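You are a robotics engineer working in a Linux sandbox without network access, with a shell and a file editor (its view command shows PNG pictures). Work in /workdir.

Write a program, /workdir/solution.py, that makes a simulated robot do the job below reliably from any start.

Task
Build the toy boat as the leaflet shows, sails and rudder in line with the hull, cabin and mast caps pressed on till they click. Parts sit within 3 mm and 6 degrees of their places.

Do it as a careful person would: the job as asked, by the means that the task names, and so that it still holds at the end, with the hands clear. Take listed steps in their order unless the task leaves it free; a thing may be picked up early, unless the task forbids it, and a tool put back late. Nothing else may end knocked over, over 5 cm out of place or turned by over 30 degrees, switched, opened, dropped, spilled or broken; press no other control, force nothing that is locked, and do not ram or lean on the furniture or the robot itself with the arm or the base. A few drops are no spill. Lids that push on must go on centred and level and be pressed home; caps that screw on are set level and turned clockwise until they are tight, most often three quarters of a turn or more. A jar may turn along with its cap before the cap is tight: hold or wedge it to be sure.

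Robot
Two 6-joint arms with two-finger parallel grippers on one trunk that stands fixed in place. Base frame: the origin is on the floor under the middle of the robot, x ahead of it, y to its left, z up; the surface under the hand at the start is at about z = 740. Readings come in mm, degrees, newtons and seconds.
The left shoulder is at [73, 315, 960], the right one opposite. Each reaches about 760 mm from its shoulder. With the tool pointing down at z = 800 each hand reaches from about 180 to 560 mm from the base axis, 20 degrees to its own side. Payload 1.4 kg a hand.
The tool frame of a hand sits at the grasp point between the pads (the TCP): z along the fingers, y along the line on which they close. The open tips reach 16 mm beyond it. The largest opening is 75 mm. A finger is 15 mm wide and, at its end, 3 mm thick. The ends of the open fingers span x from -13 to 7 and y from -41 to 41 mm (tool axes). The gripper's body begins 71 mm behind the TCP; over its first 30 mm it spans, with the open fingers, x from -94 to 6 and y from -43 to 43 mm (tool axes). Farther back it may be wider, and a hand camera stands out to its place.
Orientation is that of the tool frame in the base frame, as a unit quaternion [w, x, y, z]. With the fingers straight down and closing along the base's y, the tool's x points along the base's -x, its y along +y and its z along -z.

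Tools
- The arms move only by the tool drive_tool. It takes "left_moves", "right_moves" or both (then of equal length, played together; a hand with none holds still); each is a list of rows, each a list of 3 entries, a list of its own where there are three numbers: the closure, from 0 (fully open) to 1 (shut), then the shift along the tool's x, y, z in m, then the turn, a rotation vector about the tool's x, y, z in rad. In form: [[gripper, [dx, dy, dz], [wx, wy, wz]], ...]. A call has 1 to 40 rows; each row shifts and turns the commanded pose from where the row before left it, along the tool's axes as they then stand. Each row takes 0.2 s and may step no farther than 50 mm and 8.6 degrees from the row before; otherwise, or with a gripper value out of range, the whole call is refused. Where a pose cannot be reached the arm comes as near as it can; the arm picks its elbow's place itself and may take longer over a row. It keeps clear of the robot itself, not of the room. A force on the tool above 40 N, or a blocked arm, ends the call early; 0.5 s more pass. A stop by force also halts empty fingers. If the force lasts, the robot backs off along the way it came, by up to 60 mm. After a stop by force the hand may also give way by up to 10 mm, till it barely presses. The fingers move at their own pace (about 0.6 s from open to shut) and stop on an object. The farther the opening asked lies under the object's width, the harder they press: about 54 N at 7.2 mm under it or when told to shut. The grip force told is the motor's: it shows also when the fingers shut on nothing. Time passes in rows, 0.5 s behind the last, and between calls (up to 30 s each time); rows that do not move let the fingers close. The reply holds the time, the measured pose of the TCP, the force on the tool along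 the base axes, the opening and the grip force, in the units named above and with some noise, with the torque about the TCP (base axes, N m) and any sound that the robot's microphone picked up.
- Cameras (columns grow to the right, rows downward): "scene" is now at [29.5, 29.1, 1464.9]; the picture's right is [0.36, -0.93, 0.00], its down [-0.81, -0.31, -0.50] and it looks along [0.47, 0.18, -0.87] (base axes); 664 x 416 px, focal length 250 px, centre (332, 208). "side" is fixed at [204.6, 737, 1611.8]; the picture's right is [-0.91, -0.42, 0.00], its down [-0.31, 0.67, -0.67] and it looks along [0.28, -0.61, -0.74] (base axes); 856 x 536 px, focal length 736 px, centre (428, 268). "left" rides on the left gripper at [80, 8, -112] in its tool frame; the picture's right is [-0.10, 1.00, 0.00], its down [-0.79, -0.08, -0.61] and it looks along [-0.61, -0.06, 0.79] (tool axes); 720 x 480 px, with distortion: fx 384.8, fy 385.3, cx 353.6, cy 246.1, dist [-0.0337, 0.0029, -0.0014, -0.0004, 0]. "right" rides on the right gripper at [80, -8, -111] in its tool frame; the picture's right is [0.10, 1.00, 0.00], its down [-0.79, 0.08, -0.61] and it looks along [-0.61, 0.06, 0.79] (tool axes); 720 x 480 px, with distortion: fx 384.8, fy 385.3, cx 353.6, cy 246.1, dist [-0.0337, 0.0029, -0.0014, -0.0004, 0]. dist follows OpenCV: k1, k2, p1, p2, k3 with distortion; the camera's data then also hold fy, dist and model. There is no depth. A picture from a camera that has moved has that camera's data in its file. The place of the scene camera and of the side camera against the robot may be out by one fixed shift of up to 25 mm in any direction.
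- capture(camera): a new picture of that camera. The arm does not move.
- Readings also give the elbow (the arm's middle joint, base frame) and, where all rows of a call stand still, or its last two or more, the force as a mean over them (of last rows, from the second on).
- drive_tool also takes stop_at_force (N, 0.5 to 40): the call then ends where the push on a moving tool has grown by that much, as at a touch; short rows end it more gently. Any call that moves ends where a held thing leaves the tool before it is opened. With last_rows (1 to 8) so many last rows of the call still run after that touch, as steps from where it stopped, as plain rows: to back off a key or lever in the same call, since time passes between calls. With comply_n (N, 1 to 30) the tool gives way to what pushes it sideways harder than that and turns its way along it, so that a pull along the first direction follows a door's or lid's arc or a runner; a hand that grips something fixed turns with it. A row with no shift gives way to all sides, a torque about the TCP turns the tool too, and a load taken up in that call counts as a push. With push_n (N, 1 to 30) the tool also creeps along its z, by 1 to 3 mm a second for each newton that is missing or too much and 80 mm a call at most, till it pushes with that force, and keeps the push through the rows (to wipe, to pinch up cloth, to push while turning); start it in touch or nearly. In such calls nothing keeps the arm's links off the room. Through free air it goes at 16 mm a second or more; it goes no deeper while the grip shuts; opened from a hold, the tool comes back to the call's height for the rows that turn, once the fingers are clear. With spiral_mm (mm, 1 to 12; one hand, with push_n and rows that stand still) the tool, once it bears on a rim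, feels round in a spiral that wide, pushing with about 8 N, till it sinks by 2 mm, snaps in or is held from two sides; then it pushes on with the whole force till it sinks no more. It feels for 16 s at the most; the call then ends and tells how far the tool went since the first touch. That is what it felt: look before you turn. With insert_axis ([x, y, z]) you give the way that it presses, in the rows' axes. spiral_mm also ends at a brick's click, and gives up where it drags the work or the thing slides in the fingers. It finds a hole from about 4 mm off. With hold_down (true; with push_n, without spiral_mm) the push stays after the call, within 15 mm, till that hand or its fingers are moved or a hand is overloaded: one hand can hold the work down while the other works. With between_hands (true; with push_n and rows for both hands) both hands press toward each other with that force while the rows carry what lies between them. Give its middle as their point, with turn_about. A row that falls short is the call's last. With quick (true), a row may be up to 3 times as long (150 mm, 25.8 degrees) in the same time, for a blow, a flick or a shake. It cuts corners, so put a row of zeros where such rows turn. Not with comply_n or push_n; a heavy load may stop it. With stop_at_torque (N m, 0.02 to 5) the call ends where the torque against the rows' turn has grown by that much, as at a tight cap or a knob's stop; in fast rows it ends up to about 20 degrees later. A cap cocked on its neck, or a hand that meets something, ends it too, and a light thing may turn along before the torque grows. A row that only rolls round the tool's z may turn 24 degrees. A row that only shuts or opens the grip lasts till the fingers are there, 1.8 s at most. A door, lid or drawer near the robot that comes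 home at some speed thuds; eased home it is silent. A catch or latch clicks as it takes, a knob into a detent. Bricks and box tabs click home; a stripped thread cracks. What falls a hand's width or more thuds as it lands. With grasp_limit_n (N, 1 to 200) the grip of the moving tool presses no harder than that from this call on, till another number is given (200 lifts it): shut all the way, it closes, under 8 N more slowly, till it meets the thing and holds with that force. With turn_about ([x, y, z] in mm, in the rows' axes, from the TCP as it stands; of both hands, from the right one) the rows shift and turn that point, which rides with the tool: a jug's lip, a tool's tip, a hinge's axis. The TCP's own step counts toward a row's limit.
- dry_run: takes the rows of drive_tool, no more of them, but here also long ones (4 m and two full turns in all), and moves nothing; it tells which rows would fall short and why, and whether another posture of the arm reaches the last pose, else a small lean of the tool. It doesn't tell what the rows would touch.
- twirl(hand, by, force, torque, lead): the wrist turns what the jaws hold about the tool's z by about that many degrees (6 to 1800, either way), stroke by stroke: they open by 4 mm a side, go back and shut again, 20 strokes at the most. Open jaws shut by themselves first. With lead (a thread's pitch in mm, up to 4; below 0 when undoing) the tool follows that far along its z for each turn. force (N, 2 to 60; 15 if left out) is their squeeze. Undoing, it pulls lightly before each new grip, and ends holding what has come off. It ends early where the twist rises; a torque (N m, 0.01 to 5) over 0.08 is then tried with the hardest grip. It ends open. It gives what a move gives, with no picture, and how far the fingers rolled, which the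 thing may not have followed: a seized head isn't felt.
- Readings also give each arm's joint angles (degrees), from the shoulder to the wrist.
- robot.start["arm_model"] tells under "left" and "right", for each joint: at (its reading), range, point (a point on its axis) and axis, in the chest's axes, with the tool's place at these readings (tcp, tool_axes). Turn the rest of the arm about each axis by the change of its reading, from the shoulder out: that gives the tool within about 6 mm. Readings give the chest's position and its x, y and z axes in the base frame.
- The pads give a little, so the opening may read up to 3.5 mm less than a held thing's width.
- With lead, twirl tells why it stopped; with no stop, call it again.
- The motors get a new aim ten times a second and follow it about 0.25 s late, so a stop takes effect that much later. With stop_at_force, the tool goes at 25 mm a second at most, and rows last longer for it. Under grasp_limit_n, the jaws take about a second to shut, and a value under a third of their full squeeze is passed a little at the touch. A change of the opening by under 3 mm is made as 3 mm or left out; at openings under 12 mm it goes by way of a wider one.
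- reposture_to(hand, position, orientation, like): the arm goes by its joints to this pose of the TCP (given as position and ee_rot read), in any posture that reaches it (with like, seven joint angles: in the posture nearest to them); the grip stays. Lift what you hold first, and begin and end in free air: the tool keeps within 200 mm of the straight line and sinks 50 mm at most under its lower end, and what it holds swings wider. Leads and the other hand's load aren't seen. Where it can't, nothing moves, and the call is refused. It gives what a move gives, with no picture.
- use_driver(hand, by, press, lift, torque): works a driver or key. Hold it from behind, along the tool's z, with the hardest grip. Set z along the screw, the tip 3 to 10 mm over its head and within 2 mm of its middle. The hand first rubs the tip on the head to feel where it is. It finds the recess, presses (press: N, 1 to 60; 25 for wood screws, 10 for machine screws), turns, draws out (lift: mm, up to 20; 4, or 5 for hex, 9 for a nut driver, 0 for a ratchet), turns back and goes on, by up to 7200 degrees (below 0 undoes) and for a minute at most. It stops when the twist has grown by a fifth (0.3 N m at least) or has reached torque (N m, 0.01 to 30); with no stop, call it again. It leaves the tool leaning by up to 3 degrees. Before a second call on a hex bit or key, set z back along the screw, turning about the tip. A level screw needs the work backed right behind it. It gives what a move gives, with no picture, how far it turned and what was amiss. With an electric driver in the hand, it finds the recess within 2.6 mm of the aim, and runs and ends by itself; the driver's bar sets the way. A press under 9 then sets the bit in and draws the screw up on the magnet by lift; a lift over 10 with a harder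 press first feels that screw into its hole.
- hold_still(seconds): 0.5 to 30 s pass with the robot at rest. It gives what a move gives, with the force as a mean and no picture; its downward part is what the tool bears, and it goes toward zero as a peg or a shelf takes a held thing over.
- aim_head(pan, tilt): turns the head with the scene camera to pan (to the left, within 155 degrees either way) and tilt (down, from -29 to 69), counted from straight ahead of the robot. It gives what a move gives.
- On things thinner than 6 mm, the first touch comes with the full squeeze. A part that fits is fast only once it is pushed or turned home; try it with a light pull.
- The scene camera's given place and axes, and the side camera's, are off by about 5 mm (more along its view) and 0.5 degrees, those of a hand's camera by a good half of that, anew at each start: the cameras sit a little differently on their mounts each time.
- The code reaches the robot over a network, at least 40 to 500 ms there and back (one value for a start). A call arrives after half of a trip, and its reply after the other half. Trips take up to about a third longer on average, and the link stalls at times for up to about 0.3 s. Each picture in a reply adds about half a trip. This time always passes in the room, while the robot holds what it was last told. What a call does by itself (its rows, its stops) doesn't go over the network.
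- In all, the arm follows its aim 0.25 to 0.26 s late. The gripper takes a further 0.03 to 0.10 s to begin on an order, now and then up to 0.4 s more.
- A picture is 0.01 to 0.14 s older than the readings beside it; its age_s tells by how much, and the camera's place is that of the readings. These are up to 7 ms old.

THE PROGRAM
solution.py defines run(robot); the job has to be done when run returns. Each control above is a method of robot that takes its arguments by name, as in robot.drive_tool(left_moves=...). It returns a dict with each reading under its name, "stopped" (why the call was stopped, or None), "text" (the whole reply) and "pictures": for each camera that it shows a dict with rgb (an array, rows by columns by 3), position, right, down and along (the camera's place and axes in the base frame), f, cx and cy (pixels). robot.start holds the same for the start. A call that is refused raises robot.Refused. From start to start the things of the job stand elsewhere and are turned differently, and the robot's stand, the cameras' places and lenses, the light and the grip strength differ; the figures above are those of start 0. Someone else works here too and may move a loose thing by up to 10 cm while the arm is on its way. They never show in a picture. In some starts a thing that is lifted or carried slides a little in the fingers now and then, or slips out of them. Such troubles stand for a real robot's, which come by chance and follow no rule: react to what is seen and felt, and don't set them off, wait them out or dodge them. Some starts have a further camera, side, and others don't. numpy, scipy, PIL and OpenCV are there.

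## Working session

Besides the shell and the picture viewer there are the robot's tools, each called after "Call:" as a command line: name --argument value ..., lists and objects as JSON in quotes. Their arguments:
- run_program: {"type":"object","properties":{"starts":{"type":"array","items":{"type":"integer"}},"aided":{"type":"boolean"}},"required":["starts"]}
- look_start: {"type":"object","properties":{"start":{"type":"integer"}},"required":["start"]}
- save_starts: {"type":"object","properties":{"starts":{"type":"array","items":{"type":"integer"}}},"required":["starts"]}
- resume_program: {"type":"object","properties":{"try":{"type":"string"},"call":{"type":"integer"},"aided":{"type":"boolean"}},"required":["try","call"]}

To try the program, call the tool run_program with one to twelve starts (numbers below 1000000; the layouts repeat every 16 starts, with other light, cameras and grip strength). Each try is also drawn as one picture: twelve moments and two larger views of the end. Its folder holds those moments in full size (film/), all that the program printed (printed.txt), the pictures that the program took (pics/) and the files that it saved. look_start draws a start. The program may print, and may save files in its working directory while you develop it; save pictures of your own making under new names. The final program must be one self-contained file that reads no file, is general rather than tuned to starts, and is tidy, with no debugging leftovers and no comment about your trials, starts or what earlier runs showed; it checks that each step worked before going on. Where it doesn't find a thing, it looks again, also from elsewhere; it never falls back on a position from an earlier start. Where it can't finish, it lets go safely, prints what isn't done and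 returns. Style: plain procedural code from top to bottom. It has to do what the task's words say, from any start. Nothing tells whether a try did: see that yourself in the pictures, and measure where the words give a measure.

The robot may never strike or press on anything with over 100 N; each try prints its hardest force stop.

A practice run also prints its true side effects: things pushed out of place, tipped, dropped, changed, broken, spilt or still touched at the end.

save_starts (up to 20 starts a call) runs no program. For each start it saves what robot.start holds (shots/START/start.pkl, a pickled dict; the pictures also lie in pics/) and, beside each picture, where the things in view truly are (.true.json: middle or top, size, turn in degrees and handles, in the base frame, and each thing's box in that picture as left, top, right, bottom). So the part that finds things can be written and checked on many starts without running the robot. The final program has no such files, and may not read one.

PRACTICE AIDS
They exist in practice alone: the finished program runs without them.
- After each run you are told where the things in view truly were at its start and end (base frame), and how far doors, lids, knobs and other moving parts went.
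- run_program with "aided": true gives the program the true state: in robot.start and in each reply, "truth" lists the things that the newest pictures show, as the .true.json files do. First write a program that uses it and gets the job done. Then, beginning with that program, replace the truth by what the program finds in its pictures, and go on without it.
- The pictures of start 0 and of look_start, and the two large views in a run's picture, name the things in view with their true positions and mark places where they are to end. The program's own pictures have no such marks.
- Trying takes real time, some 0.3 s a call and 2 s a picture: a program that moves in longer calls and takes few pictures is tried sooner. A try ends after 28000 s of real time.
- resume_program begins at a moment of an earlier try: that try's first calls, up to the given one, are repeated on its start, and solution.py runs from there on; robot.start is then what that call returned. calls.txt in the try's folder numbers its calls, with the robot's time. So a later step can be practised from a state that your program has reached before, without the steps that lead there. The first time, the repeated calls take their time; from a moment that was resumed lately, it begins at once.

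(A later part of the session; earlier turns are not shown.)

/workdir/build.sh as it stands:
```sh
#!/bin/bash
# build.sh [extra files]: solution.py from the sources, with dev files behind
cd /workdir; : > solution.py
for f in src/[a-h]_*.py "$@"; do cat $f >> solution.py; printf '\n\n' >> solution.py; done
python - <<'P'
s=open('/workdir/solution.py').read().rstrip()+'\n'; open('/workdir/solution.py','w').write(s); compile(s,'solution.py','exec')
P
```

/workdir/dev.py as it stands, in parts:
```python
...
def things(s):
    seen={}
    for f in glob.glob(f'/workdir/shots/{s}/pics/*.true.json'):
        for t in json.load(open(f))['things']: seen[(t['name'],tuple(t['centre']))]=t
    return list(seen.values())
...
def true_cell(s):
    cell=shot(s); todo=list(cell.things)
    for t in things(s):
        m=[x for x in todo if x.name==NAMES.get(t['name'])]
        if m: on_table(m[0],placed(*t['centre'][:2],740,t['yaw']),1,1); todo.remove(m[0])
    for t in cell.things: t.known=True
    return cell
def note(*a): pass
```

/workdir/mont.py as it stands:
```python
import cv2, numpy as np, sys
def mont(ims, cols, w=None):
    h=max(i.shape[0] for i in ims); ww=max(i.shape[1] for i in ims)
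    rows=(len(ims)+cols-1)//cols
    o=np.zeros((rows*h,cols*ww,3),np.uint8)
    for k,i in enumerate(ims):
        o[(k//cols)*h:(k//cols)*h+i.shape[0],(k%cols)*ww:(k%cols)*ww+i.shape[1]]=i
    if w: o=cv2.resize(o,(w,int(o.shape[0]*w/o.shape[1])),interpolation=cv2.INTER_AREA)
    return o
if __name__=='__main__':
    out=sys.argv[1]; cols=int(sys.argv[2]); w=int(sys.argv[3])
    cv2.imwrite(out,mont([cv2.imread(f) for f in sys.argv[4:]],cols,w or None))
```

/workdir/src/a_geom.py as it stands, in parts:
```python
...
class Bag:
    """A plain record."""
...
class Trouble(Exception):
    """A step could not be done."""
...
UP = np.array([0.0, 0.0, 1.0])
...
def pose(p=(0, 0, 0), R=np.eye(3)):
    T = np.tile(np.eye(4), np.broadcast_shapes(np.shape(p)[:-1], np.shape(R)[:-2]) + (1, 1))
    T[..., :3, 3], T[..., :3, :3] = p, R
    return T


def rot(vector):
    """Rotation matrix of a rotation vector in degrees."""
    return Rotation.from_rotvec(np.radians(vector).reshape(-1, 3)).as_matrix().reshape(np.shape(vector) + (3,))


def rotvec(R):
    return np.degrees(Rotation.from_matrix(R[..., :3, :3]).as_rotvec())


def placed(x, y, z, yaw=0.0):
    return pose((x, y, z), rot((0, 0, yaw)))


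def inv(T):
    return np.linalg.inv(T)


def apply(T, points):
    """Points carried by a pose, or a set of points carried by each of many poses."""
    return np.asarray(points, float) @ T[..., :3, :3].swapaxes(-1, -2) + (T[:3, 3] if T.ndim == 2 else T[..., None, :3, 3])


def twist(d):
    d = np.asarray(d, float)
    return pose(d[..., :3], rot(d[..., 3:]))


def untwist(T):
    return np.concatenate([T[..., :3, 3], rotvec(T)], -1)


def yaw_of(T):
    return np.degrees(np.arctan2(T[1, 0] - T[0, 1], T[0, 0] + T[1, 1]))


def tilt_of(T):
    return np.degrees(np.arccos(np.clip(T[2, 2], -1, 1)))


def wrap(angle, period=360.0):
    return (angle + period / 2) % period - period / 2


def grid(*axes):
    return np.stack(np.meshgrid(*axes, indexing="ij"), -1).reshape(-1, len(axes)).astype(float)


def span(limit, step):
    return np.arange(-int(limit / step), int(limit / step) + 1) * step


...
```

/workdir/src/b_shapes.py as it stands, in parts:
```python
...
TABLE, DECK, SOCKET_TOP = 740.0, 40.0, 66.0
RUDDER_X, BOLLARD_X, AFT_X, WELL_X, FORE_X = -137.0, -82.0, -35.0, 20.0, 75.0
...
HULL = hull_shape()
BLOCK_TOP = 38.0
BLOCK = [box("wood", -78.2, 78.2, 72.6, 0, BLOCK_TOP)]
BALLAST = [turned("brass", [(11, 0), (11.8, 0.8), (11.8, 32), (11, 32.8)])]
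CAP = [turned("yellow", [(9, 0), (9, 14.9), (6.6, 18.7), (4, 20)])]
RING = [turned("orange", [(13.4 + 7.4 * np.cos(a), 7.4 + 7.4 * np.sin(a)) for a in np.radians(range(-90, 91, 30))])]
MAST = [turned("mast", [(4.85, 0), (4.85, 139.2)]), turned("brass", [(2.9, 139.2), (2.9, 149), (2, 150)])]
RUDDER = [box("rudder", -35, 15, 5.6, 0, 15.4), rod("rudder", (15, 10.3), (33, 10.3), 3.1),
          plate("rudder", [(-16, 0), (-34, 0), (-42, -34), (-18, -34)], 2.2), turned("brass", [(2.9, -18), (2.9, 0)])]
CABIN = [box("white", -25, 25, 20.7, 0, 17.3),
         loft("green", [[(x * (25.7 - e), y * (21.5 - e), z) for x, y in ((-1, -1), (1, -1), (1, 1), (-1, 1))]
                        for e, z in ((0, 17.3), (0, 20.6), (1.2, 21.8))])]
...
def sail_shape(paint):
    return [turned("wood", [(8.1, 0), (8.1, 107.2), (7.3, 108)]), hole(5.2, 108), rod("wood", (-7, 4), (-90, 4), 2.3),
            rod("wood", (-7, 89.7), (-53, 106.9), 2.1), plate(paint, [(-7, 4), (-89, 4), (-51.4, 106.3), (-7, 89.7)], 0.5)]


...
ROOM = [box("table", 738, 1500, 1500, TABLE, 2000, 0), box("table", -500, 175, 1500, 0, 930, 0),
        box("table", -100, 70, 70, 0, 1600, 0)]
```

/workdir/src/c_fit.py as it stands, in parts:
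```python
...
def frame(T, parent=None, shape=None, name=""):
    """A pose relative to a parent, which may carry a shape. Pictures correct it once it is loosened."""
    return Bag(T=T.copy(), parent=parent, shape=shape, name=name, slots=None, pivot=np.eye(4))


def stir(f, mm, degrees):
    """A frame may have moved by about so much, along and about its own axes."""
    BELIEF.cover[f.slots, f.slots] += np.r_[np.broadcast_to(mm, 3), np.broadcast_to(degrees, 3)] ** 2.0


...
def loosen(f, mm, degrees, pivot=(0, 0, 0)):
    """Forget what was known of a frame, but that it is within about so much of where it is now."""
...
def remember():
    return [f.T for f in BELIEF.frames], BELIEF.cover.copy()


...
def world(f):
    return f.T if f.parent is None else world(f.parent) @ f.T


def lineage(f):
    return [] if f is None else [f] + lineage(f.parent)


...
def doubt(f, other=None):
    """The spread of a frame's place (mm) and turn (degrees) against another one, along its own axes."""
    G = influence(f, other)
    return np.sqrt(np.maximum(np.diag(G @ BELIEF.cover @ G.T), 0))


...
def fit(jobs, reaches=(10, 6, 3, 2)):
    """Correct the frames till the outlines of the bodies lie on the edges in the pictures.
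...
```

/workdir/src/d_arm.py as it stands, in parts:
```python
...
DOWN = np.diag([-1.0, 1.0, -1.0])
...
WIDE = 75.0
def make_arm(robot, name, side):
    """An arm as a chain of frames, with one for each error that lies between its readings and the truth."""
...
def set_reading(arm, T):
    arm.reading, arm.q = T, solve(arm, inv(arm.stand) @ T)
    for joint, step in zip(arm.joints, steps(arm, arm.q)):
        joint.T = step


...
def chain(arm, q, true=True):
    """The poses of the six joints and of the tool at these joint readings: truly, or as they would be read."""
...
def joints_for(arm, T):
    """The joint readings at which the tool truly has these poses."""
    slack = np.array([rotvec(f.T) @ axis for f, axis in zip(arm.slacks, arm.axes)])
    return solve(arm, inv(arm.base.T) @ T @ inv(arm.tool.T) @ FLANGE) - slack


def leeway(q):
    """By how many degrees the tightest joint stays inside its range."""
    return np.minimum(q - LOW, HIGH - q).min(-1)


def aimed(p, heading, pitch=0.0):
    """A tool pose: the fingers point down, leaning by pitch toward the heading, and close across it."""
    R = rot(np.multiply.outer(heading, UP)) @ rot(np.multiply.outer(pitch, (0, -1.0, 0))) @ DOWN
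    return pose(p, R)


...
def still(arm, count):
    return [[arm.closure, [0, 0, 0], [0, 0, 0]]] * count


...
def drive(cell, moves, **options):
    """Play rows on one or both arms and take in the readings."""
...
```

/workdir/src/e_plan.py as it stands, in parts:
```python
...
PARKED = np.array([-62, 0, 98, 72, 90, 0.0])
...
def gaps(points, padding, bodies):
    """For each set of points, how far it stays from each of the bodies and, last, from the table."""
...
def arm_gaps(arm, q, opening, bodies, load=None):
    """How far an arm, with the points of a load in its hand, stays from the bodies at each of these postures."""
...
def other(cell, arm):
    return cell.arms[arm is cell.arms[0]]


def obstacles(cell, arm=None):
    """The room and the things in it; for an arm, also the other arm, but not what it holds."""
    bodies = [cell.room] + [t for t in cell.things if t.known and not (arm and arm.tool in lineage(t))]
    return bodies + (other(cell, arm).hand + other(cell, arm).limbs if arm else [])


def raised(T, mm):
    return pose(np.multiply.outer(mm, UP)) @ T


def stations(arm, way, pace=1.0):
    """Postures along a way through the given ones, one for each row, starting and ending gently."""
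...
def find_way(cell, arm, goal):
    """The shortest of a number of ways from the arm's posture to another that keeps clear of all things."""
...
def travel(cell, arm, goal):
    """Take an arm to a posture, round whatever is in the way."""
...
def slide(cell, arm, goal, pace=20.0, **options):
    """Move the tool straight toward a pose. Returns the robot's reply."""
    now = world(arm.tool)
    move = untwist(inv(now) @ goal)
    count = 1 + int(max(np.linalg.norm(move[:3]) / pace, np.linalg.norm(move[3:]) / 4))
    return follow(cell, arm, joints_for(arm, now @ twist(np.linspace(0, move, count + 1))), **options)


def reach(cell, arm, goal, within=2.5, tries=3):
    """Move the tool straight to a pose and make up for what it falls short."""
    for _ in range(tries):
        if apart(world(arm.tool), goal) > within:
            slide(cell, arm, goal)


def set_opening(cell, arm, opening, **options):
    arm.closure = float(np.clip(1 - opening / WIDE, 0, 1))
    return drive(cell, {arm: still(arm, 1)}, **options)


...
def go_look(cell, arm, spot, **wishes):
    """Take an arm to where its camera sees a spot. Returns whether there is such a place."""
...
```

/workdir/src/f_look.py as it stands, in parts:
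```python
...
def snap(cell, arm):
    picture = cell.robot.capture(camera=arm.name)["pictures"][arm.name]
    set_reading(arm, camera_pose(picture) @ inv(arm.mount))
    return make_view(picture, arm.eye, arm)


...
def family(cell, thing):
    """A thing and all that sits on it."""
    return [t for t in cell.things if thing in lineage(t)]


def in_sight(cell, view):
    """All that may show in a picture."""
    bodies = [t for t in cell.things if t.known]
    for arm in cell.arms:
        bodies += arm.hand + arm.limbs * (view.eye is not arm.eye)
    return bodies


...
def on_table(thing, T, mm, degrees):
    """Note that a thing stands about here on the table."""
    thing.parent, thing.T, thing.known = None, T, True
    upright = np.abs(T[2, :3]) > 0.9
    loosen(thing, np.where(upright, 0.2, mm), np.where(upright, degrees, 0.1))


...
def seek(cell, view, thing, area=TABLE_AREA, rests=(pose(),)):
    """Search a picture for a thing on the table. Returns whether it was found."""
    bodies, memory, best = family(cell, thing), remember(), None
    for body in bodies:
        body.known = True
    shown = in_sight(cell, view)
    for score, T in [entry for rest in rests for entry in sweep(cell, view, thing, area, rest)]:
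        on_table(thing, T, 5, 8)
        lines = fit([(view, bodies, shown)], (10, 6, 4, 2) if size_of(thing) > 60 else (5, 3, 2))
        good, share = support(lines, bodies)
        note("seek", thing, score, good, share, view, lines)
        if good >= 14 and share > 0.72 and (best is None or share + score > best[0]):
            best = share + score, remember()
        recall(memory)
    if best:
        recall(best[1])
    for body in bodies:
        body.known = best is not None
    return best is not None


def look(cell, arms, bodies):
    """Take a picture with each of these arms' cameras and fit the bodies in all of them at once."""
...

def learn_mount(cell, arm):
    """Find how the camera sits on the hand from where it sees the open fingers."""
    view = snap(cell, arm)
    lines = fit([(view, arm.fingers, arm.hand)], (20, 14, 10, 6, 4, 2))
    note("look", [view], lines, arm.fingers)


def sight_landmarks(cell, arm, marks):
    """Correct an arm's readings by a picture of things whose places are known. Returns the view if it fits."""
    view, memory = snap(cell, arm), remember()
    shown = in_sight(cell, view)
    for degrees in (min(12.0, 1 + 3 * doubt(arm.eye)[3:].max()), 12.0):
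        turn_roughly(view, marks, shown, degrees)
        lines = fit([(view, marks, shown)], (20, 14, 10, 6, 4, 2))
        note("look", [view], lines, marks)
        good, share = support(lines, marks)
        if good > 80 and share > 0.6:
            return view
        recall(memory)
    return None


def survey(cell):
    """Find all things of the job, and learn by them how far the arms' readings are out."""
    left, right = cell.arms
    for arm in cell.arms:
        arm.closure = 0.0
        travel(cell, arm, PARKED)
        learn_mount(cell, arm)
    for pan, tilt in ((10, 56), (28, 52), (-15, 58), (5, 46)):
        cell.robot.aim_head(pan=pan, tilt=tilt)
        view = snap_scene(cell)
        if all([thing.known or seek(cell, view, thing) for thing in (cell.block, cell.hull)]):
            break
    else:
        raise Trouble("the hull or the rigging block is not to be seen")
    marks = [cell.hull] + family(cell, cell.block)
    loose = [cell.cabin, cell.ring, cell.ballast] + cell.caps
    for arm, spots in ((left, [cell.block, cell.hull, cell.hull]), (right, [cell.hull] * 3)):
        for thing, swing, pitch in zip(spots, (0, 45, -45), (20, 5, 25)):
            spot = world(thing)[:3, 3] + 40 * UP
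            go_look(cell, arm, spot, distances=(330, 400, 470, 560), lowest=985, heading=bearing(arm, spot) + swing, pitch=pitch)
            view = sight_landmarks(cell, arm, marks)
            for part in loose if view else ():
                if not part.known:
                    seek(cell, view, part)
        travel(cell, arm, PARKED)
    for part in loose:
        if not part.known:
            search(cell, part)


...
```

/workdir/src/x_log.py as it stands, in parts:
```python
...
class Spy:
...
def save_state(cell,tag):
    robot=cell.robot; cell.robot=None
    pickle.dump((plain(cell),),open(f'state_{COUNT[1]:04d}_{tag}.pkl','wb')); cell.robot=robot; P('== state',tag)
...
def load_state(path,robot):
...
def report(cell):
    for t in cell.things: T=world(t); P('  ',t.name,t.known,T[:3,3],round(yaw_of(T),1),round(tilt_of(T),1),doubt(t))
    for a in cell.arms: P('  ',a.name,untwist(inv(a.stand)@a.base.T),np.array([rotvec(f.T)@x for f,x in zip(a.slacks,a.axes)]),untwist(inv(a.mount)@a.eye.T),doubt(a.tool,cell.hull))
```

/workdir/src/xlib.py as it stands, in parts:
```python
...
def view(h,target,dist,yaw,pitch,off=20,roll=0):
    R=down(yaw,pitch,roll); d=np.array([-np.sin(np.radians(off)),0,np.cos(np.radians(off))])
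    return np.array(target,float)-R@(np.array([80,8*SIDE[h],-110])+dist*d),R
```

View /workdir/view/a.png

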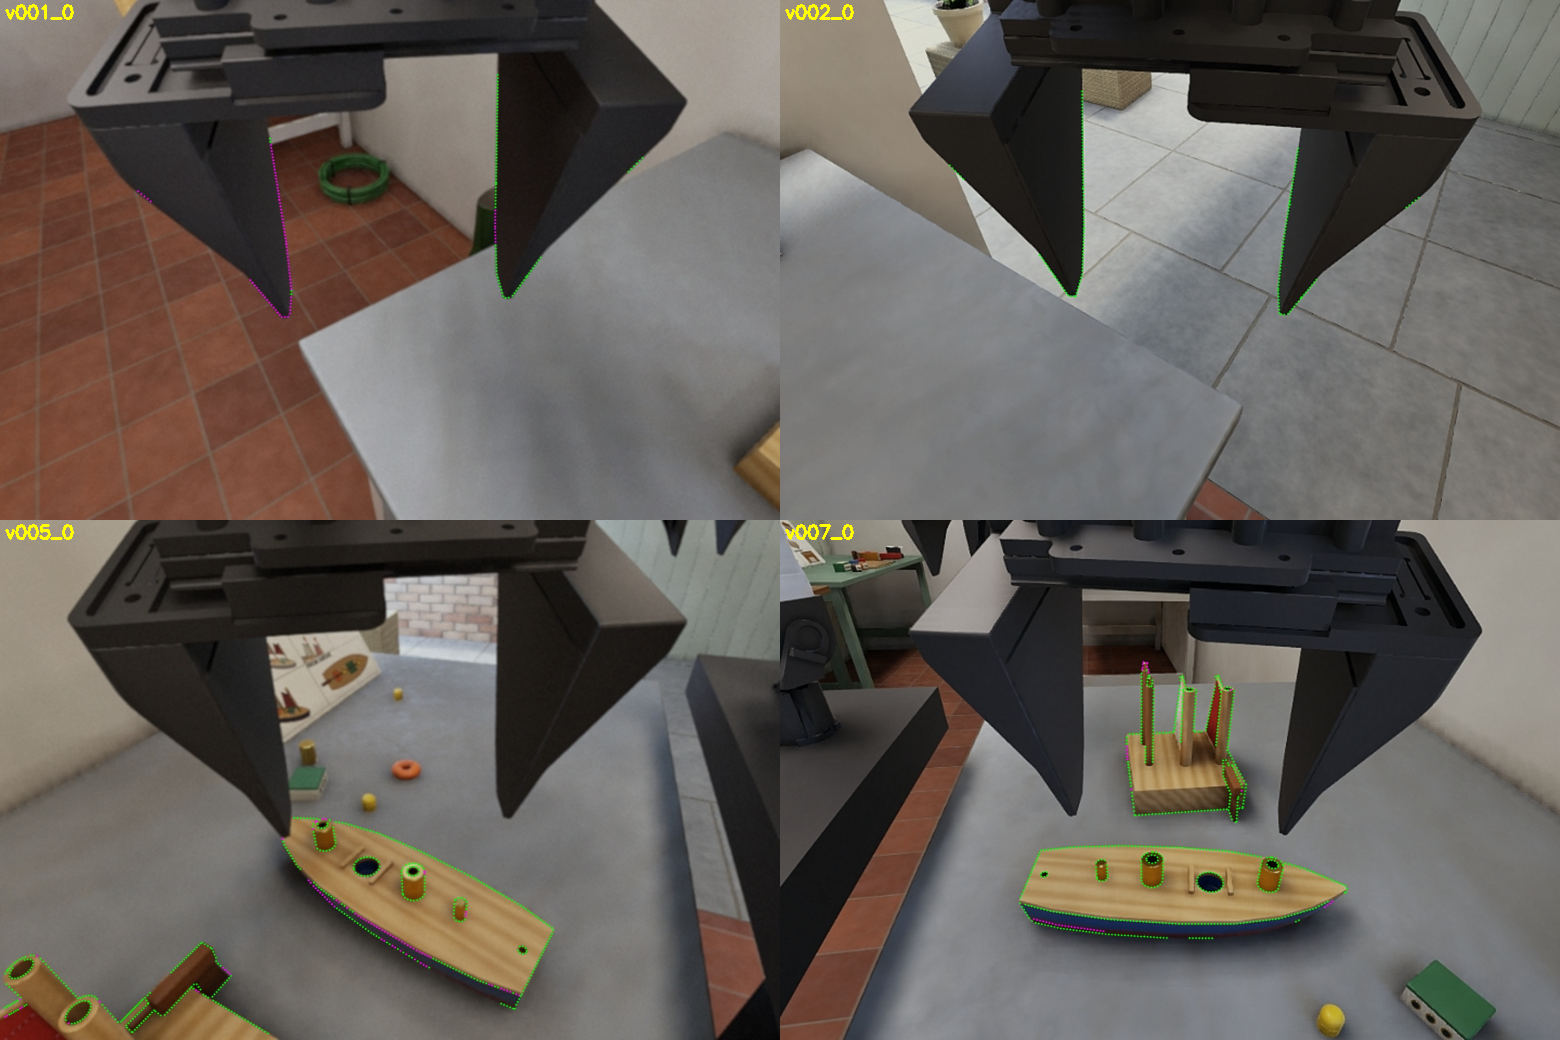

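```bash
cd /workdir && python - <<'E'
s=open('src/f_look.py').read()
a=s.index('def learn_mount('); b=s.index('def sight_landmarks(')
s=s[:a]+s[b:]
s=s.replace('''        travel(cell, arm, PARKED)
        learn_mount(cell, arm)
''','''        travel(cell, arm, PARKED)
''')
s=s.replace('''    view, memory = snap(cell, arm), remember()
    shown = in_sight(cell, view)
''','''    view = snap(cell, arm)
    shown = in_sight(cell, view)
    lines = fit([(view, arm.fingers, shown)], (20, 14, 10, 6, 4, 2) if doubt(arm.eye, arm.tool).max() > 1 else (4, 2))
    note("look", [view], lines, arm.fingers)
    memory = remember()
''').replace('''"""Correct an arm's readings by a picture of things whose places are known. Returns the view if it fits."""''',
'''"""Learn the camera's mount from the open fingers, and the arm's errors from known things. Returns the view."""''')
s=s.replace('''        if good >= 14 and share > 0.72 and (best''','''        alone = all(np.linalg.norm(world(t)[:3, 3] - thing.T[:3, 3]) > 15 for t in cell.things if t.known and t not in bodies)
        if alone and good >= 12 and share > 0.72 and (best''')
open('src/f_look.py','w').write(s)
E
git rm -q src/g_job.py 2>/dev/null; mv src/g_job.py src/h_job.py
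cat > src/g_hand.py <<'E'
# ---------------------------------------------------------------- picking and placing

NIP = pose((0, 0, -12))
AROUND = np.arange(-180, 180, 15)


def hold(nip, width, headings=(0,), swings=AROUND, spare=9.0, cost=0.0):
    """A way to hold a thing: the fingertips close on the point nip, on one of the headings in the thing's axes.

    The hand may come turned by one of the swings; closing, it turns the thing along.
    """
    return Bag(nip=np.array(nip, float), width=width, headings=headings, swings=np.array(swings), spare=spare, cost=cost)


def strain(arm, tools, lift, opening, bodies):
    """How awkward it is to take the tool straight down to each of these poses; infinite where it can't be done."""
    q = joints_for(arm, raised(tools.reshape(-1, 1, 4, 4), np.array([0, 0.4, 1]) * lift))
    room = leeway(q).min(1)
    cost = np.where(room > 0, 6 / (np.abs(room) + 3), np.inf)
    able = np.flatnonzero(room > 0)
    for k in np.array_split(able, 1 + len(able) // 60) if len(able) and bodies else ():
        gap = arm_gaps(arm, q[k].reshape(-1, 6), opening, bodies).reshape(len(k), 3, -1).min(1)
        cost[k] += np.where(gap.min(1) > 0.8, (15 / (gap[:, :-1] ** 2 + 1)).sum(1), np.inf)
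    return cost.reshape(tools.shape[:-2])


def takes(cell, arm, thing, way, careful=True):
    """The grips of a way to hold a thing; for each, the best pose to pick it with and what that costs."""
    options = grid(way.headings, (-10, 0, 10, 20, 28, 36, 44, 52, 60))
    grips = aimed(way.nip, options[:, 0], options[:, 1]) @ NIP
    swung = pose(way.nip, rot(np.multiply.outer(way.swings, UP))) @ pose(-way.nip)
    tools = world(thing) @ swung @ grips[:, None]
    cost = strain(arm, tools, thing.lift, min(way.width + 2 * way.spare, WIDE), obstacles(cell) if careful else None)
    cost = cost + (way.swings / 35) ** 2 * bool(thing.period) + way.cost + ((options[:, 1:] - 20) / 30) ** 2
    best = cost.argmin(1), np.arange(len(cost))
    return grips, tools[best[::-1]], cost[best[::-1]]


def plan_move(cell, thing, seats, costs, lift):
    """The best arm and grip to take a thing to one of the seats, each with its cost; None if there is none."""
    best, bodies = None, [b for b in obstacles(cell) if b not in family(cell, thing)]
    for arm, way in ((a, w) for a in cell.arms for w in thing.holds):
        grips, tools, taking = takes(cell, arm, thing, way)
        able = np.flatnonzero(np.isfinite(taking))
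        if len(able):
            total = taking[able, None] + costs + strain(arm, seats @ grips[able, None], lift, way.width + 12, bodies)
            i, j = np.unravel_index(total.argmin(), total.shape)
            if total[i, j] < (best.cost if best else np.inf):
                best = Bag(arm=arm, way=way, grip=grips[able[i]], tool=inv(world(thing)) @ tools[able[i]],
                           seat=seats[j], cost=total[i, j])
    return best


def root_of(thing):
    return lineage(thing)[-1]


def pick(cell, thing, plan):
    """Take a thing and lift it clear."""
    arm, way = plan.arm, plan.way
    base = family(cell, root_of(thing))
    travel(cell, other(cell, arm), PARKED)
    arm.closure = 1 - min(way.width + 2 * way.spare, WIDE) / WIDE
    travel(cell, arm, joints_for(arm, raised(world(thing) @ plan.tool, thing.lift)))
    stir(root_of(thing), (3, 3, 0), (0, 0, 2))
    for height in (22, 0):
        lines = look(cell, [arm], base)
        reach(cell, arm, raised(world(thing) @ plan.tool, 22))
    slide(cell, arm, raised(world(thing) @ plan.tool, 7))
    reply = slide(cell, arm, world(thing) @ plan.tool, pace=4, stop_at_force=10)
    note("at grip", thing.name, untwist(inv(world(thing) @ plan.tool) @ world(arm.tool)))
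    set_opening(cell, arm, 0, grasp_limit_n=thing.squeeze)
    note("gripped", arm.opening, way.width)
    if not way.width - 4 < arm.opening < way.width + 2.5:
        raise Trouble(f"the fingers missed the {thing.name}")
    nip = apply(inv(world(arm.tool)) @ world(thing), way.nip) * (1, 0, 1)
    thing.parent, thing.T = arm.tool, inv(plan.grip)
    thing.T[:3, 3] += nip - apply(thing.T, way.nip)
    loosen(thing, (1.5, 1.5, 1.5), (2, 2, 2 * bool(thing.period)), way.nip)
    arm.held, arm.width = thing, way.width
    top = raised(world(arm.tool), thing.lift)
    reply = slide(cell, arm, top, pace=8)
    note("lifted", arm.force, arm.opening)
    reach(cell, arm, top, 5)


def let_go(cell, arm, parent, clear):
    """Open the fingers and draw the hand straight up. The thing that it held now sits on the parent."""
    thing, arm.held = arm.held, None
    thing.parent, thing.T = parent, (inv(world(parent)) if parent else pose()) @ world(thing)
    set_opening(cell, arm, arm.width + 12)
    reach(cell, arm, raised(world(arm.tool), clear), 5)


def shift(cell, thing, plan):
    """Take a thing to another place on the table."""
    arm = plan.arm
    pick(cell, thing, plan)
    lines = look(cell, [arm], [thing])
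    note("in hand", untwist(plan.grip @ thing.T))
    travel(cell, arm, joints_for(arm, raised(plan.seat, thing.lift) @ inv(thing.T)))
    lines = look(cell, [arm], [thing])
    note("in hand", untwist(plan.grip @ thing.T))
    reach(cell, arm, raised(plan.seat, 10) @ inv(thing.T))
    slide(cell, arm, raised(plan.seat, -4) @ inv(thing.T), pace=4, stop_at_force=9)
    note("down", world(thing)[:3, 3], tilt_of(world(thing)))
    let_go(cell, arm, None, 45)
    on_table(thing, placed(*thing.T[:2, 3], TABLE, yaw_of(thing.T)), 3, 3)
    look(cell, [arm], [thing])


def misfit(thing, seat):
    """How far a thing's leading end lies beside the axis of its seat, how high the thing is over it, and its turn."""
    T = inv(world(seat)) @ world(thing)
    return Bag(aside=np.linalg.norm(apply(T, (0, 0, -thing.lead))[:2]), height=T[2, 3], tilt=tilt_of(T),
               turn=abs(wrap(yaw_of(T), thing.period)) if thing.period else 0.0)


def insert(cell, thing, step):
    """Take a part to its seat and put it in."""
    plan = plan_step(cell, thing, step)
    note("plan", thing.name, plan.arm.name, plan.cost, rotvec(plan.grip @ pose(R=DOWN)), yaw_of(plan.seat), plan.way.width)
    arm, helper = plan.arm, other(cell, plan.arm)
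    seat = frame(inv(world(step.seat.parent)) @ plan.seat, step.seat.parent)
    pick(cell, thing, plan)

    def over(height):
        return world(seat) @ pose(height * UP) @ inv(thing.T)

    look(cell, [arm], [thing])
    note("in hand", untwist(plan.grip @ thing.T))
    travel(cell, arm, joints_for(arm, over(step.mouth + 24)))
    heading = yaw_of(world(arm.tool) @ pose(R=DOWN))
    arms = [arm] + [helper] * go_look(cell, helper, apply(world(seat), (0, 0, step.mouth - thing.lead + 8)), across=heading)
    bodies = [thing] + family(cell, cell.hull)
    stir(cell.hull, (2, 2, 0), (0, 0, 1))
    for attempt in range(4):
        for height in (12, 7, 4, 3.5, 3.5, 3.5, 3.5, 3.5):
            stir(thing, 0.2, (0.2, 0.2, 0.2 * bool(thing.period)))
            look(cell, arms, bodies)
            off = misfit(thing, seat)
            note("off", off.aside, off.height - step.mouth, off.tilt, off.turn, (inv(world(seat)) @ world(thing))[:2, 3], doubt(thing, seat))
            if off.aside < step.slack and off.height < step.mouth + 6 and off.tilt < 1 and off.turn < 2:
                break
            slide(cell, arm, over(step.mouth + min(height, max(off.height - step.mouth - 3, 3.5))))
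        slide(cell, arm, over(step.depth - 1.5), pace=3, stop_at_force=7)
        off = misfit(thing, seat)
        note("pushed", off.aside, off.height, off.tilt, arm.force)
        if off.height < step.mouth - 2.5:
            break
        look(cell, arms, bodies)
        off = misfit(thing, seat)
        note("blocked", off.aside, off.height, off.tilt, arm.force)
        reach(cell, arm, over(step.mouth + 8))
        stir(thing, 1, (2, 2, bool(thing.period)))
        stir(cell.hull, (1, 1, 0), (0, 0, 0.5))
    if step.click:
        for force in (12, 20, 28):
            reply = drive(cell, {arm: still(arm, 6)}, push_n=force, insert_axis=(world(arm.tool)[:3, :3].T @ -UP).tolist())
            note("pressed", force, misfit(thing, seat).height, arm.force)
            if "click" in reply["text"]:
                break
        slide(cell, arm, raised(world(arm.tool), max(arm.force[2], 0) / 4))
    let_go(cell, arm, seat.parent, step.clear)
    thing.T = seat.T.copy()
    loosen(thing, (1, 1, 3), (1.5, 1.5, 5 * bool(thing.period)))
    look(cell, arms, bodies)
    off = misfit(thing, seat)
    note("result", thing.name, off.aside, off.height, off.tilt, off.turn)


def plan_step(cell, thing, step):
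    turns = np.array(step.turns, float)
    costs = (wrap(turns, thing.period) / 25) ** 2 if thing.period else 0 * turns
    seats = world(step.seat) @ pose(R=rot(np.multiply.outer(turns, UP)))
    plan = plan_move(cell, thing, raised(seats, step.depth), costs, step.mouth + 24 - step.depth)
    if plan:
        plan.seat = raised(plan.seat, -step.depth)
    return plan
E
cat > src/h_job.py <<'E'
# ---------------------------------------------------------------- the job


def make_cell(robot):
    """The robot and the things of the job, none of them found yet."""
    cell = Bag(robot=robot, arms=[make_arm(robot, "left", 1), make_arm(robot, "right", -1)], things=[])
    cell.room = frame(pose(), None, ROOM, "room")
    cell.head = Bag(balance=130.0, eye=loosen(frame(pose(), loosen(frame(pose()), 12, 0)), 3, 0.4))

    def thing(name, shape, period, holds, parent=None, T=pose(), lift=50, lead=0, squeeze=40):
        t = loosen(frame(T, parent, shape, name), (0.5, 0.5, 0.3), (0.7, 0.7, 4 * bool(period)))
        t.known, t.period, t.holds, t.lift, t.lead, t.squeeze = False, period, holds, lift, lead, squeeze
        cell.things.append(t)
        return t

    cell.hull = thing("hull", HULL, 360, [hold((AFT_X, 0, 53), 20, AROUND, [0])], squeeze=200)
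    cell.block = thing("rigging block", BLOCK, 360, [])
    cell.ballast = thing("ballast", BALLAST, 0, [hold((0, 0, 25), 23.6)])
    cell.cabin = thing("cabin", CABIN, 180, [hold((0, 0, 11), 43, (0, 180), (-12, 0, 12), 14),
                                             hold((0, 0, 11), 51.4, (90, 270), (-12, 0, 12), 12, 0.5)], squeeze=200)
    cell.ring = thing("life ring", RING, 0, [hold((0, 0, 8.8), 41.6)])
    cell.caps = [thing("mast cap", CAP, 0, [hold((0, 0, 10), 18)], squeeze=200) for _ in range(2)]
    cell.masts = [thing("mast", MAST, 0, [hold((0, 0, 105), 9.7)], cell.block, placed(x, -47.5, 12)) for x in (15, -45)]
    cell.sails = [thing(paint + " sail", sail_shape(paint), 360, [hold((0, 0, 94), 16.2, np.add.outer((0, 180), span(28, 14)).ravel(), [0], 7)],
                        cell.block, twist((19.7, y, BLOCK_TOP, 0, -1.3, 0)), 55) for paint, y in (("red", 52.6), ("white", 2.7))]
    cell.rudder = thing("rudder", RUDDER, 360, [hold((-3, 0, 9.5), 11.2, (0, 180), span(12, 12), 10),
                                                hold((-3, 0, 9.5), 11.2, (0, 180), (-36, -24, 24, 36), 24)],
                        cell.block, placed(68.3, 52.6, BLOCK_TOP, 180), lead=18)
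    return cell


def leaflet(cell):
    """The steps: each part with its seat, the height over it at which it enters and that at which it is let go."""

    def step(part, base, x, z, mouth, depth=0.0, turns=AROUND, slack=0.7, click=False, clear=50):
        return Bag(part=part, seat=frame(placed(x, 0, z), base), mouth=mouth, depth=depth, turns=turns, slack=slack,
                   click=click, clear=clear)

    hull = cell.hull
    steps = [step(cell.ballast, hull, WELL_X, 7, 33, 19), step(cell.cabin, hull, WELL_X, DECK, 4, turns=(0, 180), click=True),
             step(cell.rudder, hull, RUDDER_X, DECK, 18, turns=span(24, 12)), step(cell.ring, hull, BOLLARD_X, DECK, 18, 1)]
    steps += [step(mast, hull, x, DECK, 26, clear=65) for mast, x in zip(cell.masts, (FORE_X, AFT_X))]
    steps += [step(sail, mast, 0, 26, 124, turns=span(90, 15), slack=1.2) for sail, mast in zip(cell.sails, cell.masts)]
    return steps + [step(cap, mast, 0, 139.2, 11, click=True) for cap, mast in zip(cell.caps, cell.masts)]


def berths(cell):
    """Poses on the table where both arms can work on the hull, the best first, each with the parts in its way."""
    left, right = cell.arms
    options = np.vstack([np.r_[cell.hull.T[:2, 3], yaw_of(cell.hull.T)],
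                         grid(range(310, 500, 20), range(-80, 200, 20), range(-180, 180, 15))])
    T = pose(np.c_[options[:, :2], np.full(len(options), TABLE)], rot(options[:, 2:] * UP))
    points = apply(T, [(x, 0, 0) for x in (FORE_X, AFT_X, BOLLARD_X)])
    to_left, to_right = (np.linalg.norm(points - arm.stand[:3, 3] * (1, 1, 0) - TABLE * UP, axis=-1) for arm in cell.arms)
    cost = ((np.maximum(to_left[:, :2] - 400, 0) / 45) ** 2 + (np.maximum(330 - to_left[:, :2], 0) / 40) ** 2).sum(1)
    cost += ((np.maximum(to_right - 470, 0) / 80) ** 2).sum(1)
    cost += (wrap(options[:, 2] + 70) / 60) ** 2 + np.r_[0, 1.5 + (wrap(options[1:, 2] - options[0, 2]) / 130) ** 2]
    rim = apply(T, np.vstack([HULL[0].v[:16], grid(range(-180, 130, 20), (-35, 0, 35), [DECK])]) - (0, 0, 30))
    loose = [t for t in cell.things if t.parent is None and t not in (cell.hull, cell.block)]
    gap = gaps(rim, 0, [cell.block] + loose)
    cost += np.where((rim[..., 0].min(1) > 225) & (gap[:, 0] > 45), 0, np.inf) + (gap[:, 0] < 54)
    cost += (2.5 * (gap[:, 1:-1] < 30) + 0.7 * (gap[:, 1:-1] < 54)).sum(1)
    order = np.argsort(cost)[:400]
    rudder = np.full(len(order), 30.0)
    for arm, way in ((a, w) for a in cell.arms for w in cell.rudder.holds):
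        grips, _, taking = takes(cell, arm, cell.rudder, way)
        for grip, price in zip(grips[np.isfinite(taking)], taking[np.isfinite(taking)]):
            rudder = np.minimum(rudder, price + strain(arm, T[order] @ placed(RUDDER_X, 0, DECK) @ grip, 45, 0, None))
    return [Bag(T=T[i], stay=i == 0, cost=c, in_way=[t for t, g in zip(loose, gap[i, 1:]) if g < 30])
            for c, i in sorted(zip(cost[order] + rudder, order))]


def free_spots(cell, thing, keep_off):
    """Upright poses on the table, clear of all things and of these further bodies, with a cost for each."""
    options = grid(range(290, 520, 35), range(-520, 520, 35), AROUND[::3] if thing.period else [0])
    T = pose(np.c_[options[:, :2], np.full(len(options), TABLE)], rot(options[:, 2:] * UP))
    bodies = [b for b in obstacles(cell) if b is not thing] + keep_off
    gap = gaps(apply(T, grid([-25, 25], [-25, 25], [15])), 0, bodies)[:, :-1].min(1)
    cost = np.min([np.abs(np.linalg.norm(T[:, :2, 3] - arm.stand[:2, 3], axis=1) - 380) for arm in cell.arms], 0) / 60
    cost += np.linalg.norm(T[:, :2, 3] - world(thing)[:2, 3], axis=1) / 150
    order = [i for i in np.argsort(cost) if gap[i] > 50][:24]
    T, cost = T[order], cost[order]
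    if thing.period:
        return T, cost
    return (T[:6, None] @ pose(R=rot(np.multiply.outer(AROUND[::2], UP)))).reshape(-1, 4, 4), np.repeat(cost[:6], 12)


def moor(cell):
    """Bring the hull to where both arms can work on it."""
    berth = berths(cell)[0]
    note("berth", berth.T[:2, 3], yaw_of(berth.T), berth.cost, berth.stay, [t.name for t in berth.in_way])
    if berth.stay:
        return
    for part in berth.in_way:
        shift(cell, part, plan_move(cell, part, *free_spots(cell, part, [frame(berth.T, None, HULL)]), part.lift))
    shift(cell, cell.hull, plan_move(cell, cell.hull, berth.T[None], 0, cell.hull.lift))
E
cat > t_plan.py <<'E'
from dev import *
def desc(p):
    if p is None: return 'NONE'
    z=p.grip[:3,2]; return f"{p.arm.name[0].upper()}{np.degrees(np.arccos(-z[2])):.0f}/{p.cost:.1f}"
def simulate(cell):
    t0=time.time(); out=[]
    for a in cell.arms: set_reading(a,chain(a,PARKED,False)[-1])
    b=berths(cell)[0]; out.append(f"{b.T[:2,3].round()} {yaw_of(b.T):.0f} c{b.cost:.1f} {'stay' if b.stay else ''}")
    if not b.stay:
        for t in b.in_way:
            p=plan_move(cell,t,*free_spots(cell,t,[frame(b.T,None,HULL)]),t.lift); out.append('away '+t.name+' '+desc(p))
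            if p: t.T=p.seat
        p=plan_move(cell,cell.hull,b.T[None],0,50); out.append('hull '+desc(p))
        if p:
            a=p.arm; h=cell.hull; set_reading(a,raised(h.T@p.tool,50)); h.parent,h.T,a.held,a.opening=a.tool,inv(p.grip),h,20
            w=find_way(cell,a,joints_for(a,raised(b.T,50)@p.grip)); out.append('NOWAY' if w is None else f"way{len(w)} z{(chain(a,stations(a,w))[:,-1]@h.T)[:,2,3].max()-740:.0f}")
            h.parent,a.held=None,None; set_reading(a,chain(a,PARKED,False)[-1])
        cell.hull.T=b.T
    for st in leaflet(cell):
        p=plan_step(cell,st.part,st); out.append(st.part.name.split()[-1][:4]+' '+desc(p)+(f"t{yaw_of(inv(world(st.seat))@p.seat):.0f}" if p and st.part.period==360 else ''))
        st.part.parent,st.part.T=st.seat.parent,st.seat.T
    return f'{time.time()-t0:.0f}s '+' | '.join(out)
if __name__=='__main__':
    for s in map(int,sys.argv[1:]): print(s,simulate(true_cell(s)),flush=True)
E
export OMP_NUM_THREADS=1 OPENBLAS_NUM_THREADS=1; (python t_plan.py $(seq 0 7) > /tmp/a 2>&1 & python t_plan.py $(seq 8 15) > /tmp/b 2>&1; wait; cat /tmp/a /tmp/b)
```

```text
0 7s [310.  60.] -105 c6.9  | hull L10/0.8 | way2 z55 | ball R20/1.1 | cabi R10/1.1 | rudd L0/4.1t0 | ring L36/2.6 | mast L28/0.6 | mast L28/0.6 | sail L28/1.3t0 | sail L28/1.2t0 | cap L28/0.9 | cap L44/1.6
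1 6s [310.  60.] -90 c4.8  | hull L20/0.6 | way2 z50 | ball R44/2.5 | cabi NONE | rudd L0/3.2t0 | ring R20/1.6 | mast L28/0.6 | mast L28/0.6 | sail L36/1.5t0 | sail L28/1.2t0 | cap R28/0.9 | cap R36/1.1
2 8s [350.  80.] -60 c6.6  | hull R44/1.7 | way4 z93 | ball L20/1.1 | cabi R20/1.2 | rudd L28/4.6t-12 | ring R20/1.8 | mast L28/0.6 | mast L28/0.6 | sail L44/11.0t-75 | sail L28/10.8t-75 | cap R28/0.9 | cap R28/0.9
3 7s [310.  40.] -105 c5.7  | hull L20/0.6 | way2 z50 | ball R20/1.1 | cabi L36/1.8 | rudd L28/3.5t0 | ring L10/1.5 | mast L28/0.6 | mast L28/0.6 | sail L28/7.4t-60 | sail L28/4.1t-30 | cap R20/0.8 | cap R28/1.0
4 6s [330.  80.] -75 c32.5  | hull L28/1.0 | way2 z57 | ball R20/1.1 | cabi R20/1.1 | rudd NONE | ring R20/1.8 | mast L28/0.6 | mast L28/0.6 | sail L36/1.3t-0 | sail L28/1.1t-0 | cap R20/0.8 | cap R28/0.9
5 6s [310.   0.] -75 c5.9  | hull R20/0.7 | way3 z88 | ball R20/1.1 | cabi R10/1.0 | rudd L28/4.3t-0 | ring R28/2.2 | mast L28/0.6 | mast L28/0.6 | sail L28/1.8t-0 | sail L28/1.5t-0 | cap R28/0.9 | cap NONE
6 8s [310.  40.] -75 c8.5  | away ballast R20/2.8 | hull R10/2.5 | way2 z50 | ball R20/1.1 | cabi R20/1.1 | rudd L28/3.9t-0 | ring R10/1.6 | mast L20/0.6 | mast L20/0.6 | sail L28/1.9t-0 | sail L20/1.6t-0 | cap R28/0.9 | cap R28/0.9
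7 6s [310.  40.] -90 c4.0  | hull R20/0.6 | way2 z53 | ball L20/1.1 | cabi R36/1.8 | rudd L0/3.4t-12 | ring R28/2.1 | mast L28/0.6 | mast L28/0.6 | sail L20/4.1t0 | sail L20/1.9t0 | cap R28/0.9 | cap R36/1.3
8 11s [310.  20.] -105 c33.5  | hull R52/3.3 | way3 z160 | ball L20/1.1 | cabi R10/1.0 | rudd NONE | ring L10/1.5 | mast L28/0.6 | mast L28/0.6 | sail L28/1.3t0 | sail L28/1.1t0 | cap R20/0.8 | cap L20/0.9
9 7s [310.   0.] -75 c8.9  | away mast cap R20/2.4 | hull R28/0.8 | way3 z90 | ball L20/1.1 | cabi R20/1.0 | rudd L28/4.2t-0 | ring R20/1.7 | mast L20/0.7 | mast L20/0.6 | sail L28/1.7t-0 | sail L28/1.5t-0 | cap NONE | cap R20/0.9
10 7s [310.  60.] -75 c5.7  | hull L20/0.6 | way3 z83 | ball L20/1.3 | cabi NONE | rudd L0/4.4t-12 | ring L36/2.7 | mast L28/0.6 | mast L28/0.6 | sail L36/1.5t-0 | sail L28/1.3t-0 | cap L28/0.9 | cap R28/0.9
11 6s [310.  40.] -90 c6.0  | hull L20/0.7 | way2 z50 | ball L20/1.1 | cabi R28/1.8 | rudd L10/5.7t0 | ring L20/1.8 | mast L28/0.6 | mast L28/0.6 | sail L44/1.9t0 | sail L28/1.3t0 | cap L28/0.9 | cap L28/0.9
12 11s [310.   0.] -75 c8.4  | hull L36/1.5 | way4 z85 | ball R20/1.1 | cabi R28/1.4 | rudd L28/3.8t-0 | ring L10/1.4 | mast L28/0.6 | mast L28/0.6 | sail NONE | sail L20/2.0t-0 | cap R20/0.8 | cap L28/0.9
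13 7s [310.  40.] -105 c4.7  | hull L20/0.9 | way2 z57 | ball L28/1.4 | cabi R20/1.0 | rudd L0/2.8t0 | ring R28/2.0 | mast L20/0.6 | mast L20/0.6 | sail L28/1.4t0 | sail L28/1.3t0 | cap R20/0.8 | cap R28/1.1
14 6s [330.   0.] -120 c5.1  | hull L28/1.0 | way2 z50 | ball R10/1.1 | cabi R20/1.4 | rudd L0/2.8t0 | ring R44/3.2 | mast L20/0.6 | mast L20/0.6 | sail L36/1.6t0 | sail L36/1.6t0 | cap R28/0.8 | cap R28/0.9
15 5s [310.  60.] -90 c5.3  | hull R36/1.2 | way2 z50 | ball R28/1.4 | cabi R20/1.2 | rudd L0/3.3t0 | ring R20/1.6 | mast L28/0.6 | mast L28/0.6 | sail L36/1.5t0 | sail L28/1.3t0 | cap R28/0.9 | cap R28/0.9
```

```bash
cd /workdir && cat > src/x_run.py <<'E'
def run(robot):
    robot=Spy(robot)
    cell=load_state(RESUME,robot) if RESUME else make_cell(robot)
    CELL[0]=cell
    if not RESUME:
        cell.steps=leaflet(cell); cell.stage=0
    try:
        if cell.stage==0: survey(cell); cell.stage=1; save_state(cell,'survey')
        if cell.stage==1: moor(cell); cell.stage=2; save_state(cell,'moor')
        while cell.stage-2<min(len(cell.steps),UPTO):
            st=leaflet(cell)[cell.stage-2]; insert(cell,st.part,st); cell.stage+=1; save_state(cell,st.part.name.split()[-1])
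    finally: report(cell)
E
cat > mk.sh <<'E'
#!/bin/bash
# mk.sh [state-file] [upto] [runner]
cd /workdir; echo "RESUME='${1:+$(realpath $1)}'; UPTO=${2:-99}" > /tmp/cfg.py; ./build.sh /tmp/cfg.py src/x_log.py ${3:-src/x_run.py}
E
chmod +x mk.sh; ./mk.sh "" 4
```

```text
(no output)
```

Call:
run_program --starts '[13]' --aided true

```text
start 13: the program ran to its end; ended at 343 s after 270 calls; force stops 0; side effects: none; picture: runs/008_start13/film.png
truly, at the start (base frame, mm): boat hull middle [475.0, 119.0, 773.0], turned 168.0 degrees; ballast weight middle [626.0, 240.0, 756.0], turned 0.0 degrees; life ring middle [599.0, -144.0, 747.0], turned -84.0 degrees; rudder middle [500.0, 359.0, 769.0], turned 101.0 degrees; mast middle [379.0, 455.0, 827.0], turned -79.0 degrees; white sail middle [433.0, 443.0, 831.0], turned -79.0 degrees; mast middle [391.0, 396.0, 827.0], turned -79.0 degrees; red sail middle [482.0, 453.0, 831.0], turned -79.0 degrees; boat cabin middle [499.0, -115.0, 751.0], turned 64.0 degrees; mast cap middle [443.0, -8.0, 750.0], turned 156.0 degrees; mast cap middle [591.0, -42.0, 750.0], turned -24.0 degrees; rigging block middle [435.0, 420.0, 777.0], turned -79.0 degrees
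truly, at the end (base frame, mm): boat hull middle [305.0, 35.0, 773.0], turned -106.0 degrees; ballast weight middle [299.0, 16.0, 779.0], turned -106.0 degrees; life ring middle [327.0, 115.0, 788.0], turned -23.0 degrees; rudder middle [344.0, 177.0, 784.0], turned -106.0 degrees; mast middle [379.0, 455.0, 827.0], turned -79.0 degrees; white sail middle [433.0, 443.0, 831.0], turned -79.0 degrees; mast middle [391.0, 396.0, 827.0], turned -79.0 degrees; red sail middle [482.0, 453.0, 831.0], turned -79.0 degrees; boat cabin middle [300.0, 15.0, 791.0], turned 74.0 degrees; mast cap middle [443.0, -8.0, 750.0], turned 156.0 degrees; mast cap middle [591.0, -42.0, 750.0], turned -24.0 degrees; rigging block middle [435.0, 420.0, 777.0], turned -79.0 degrees
```

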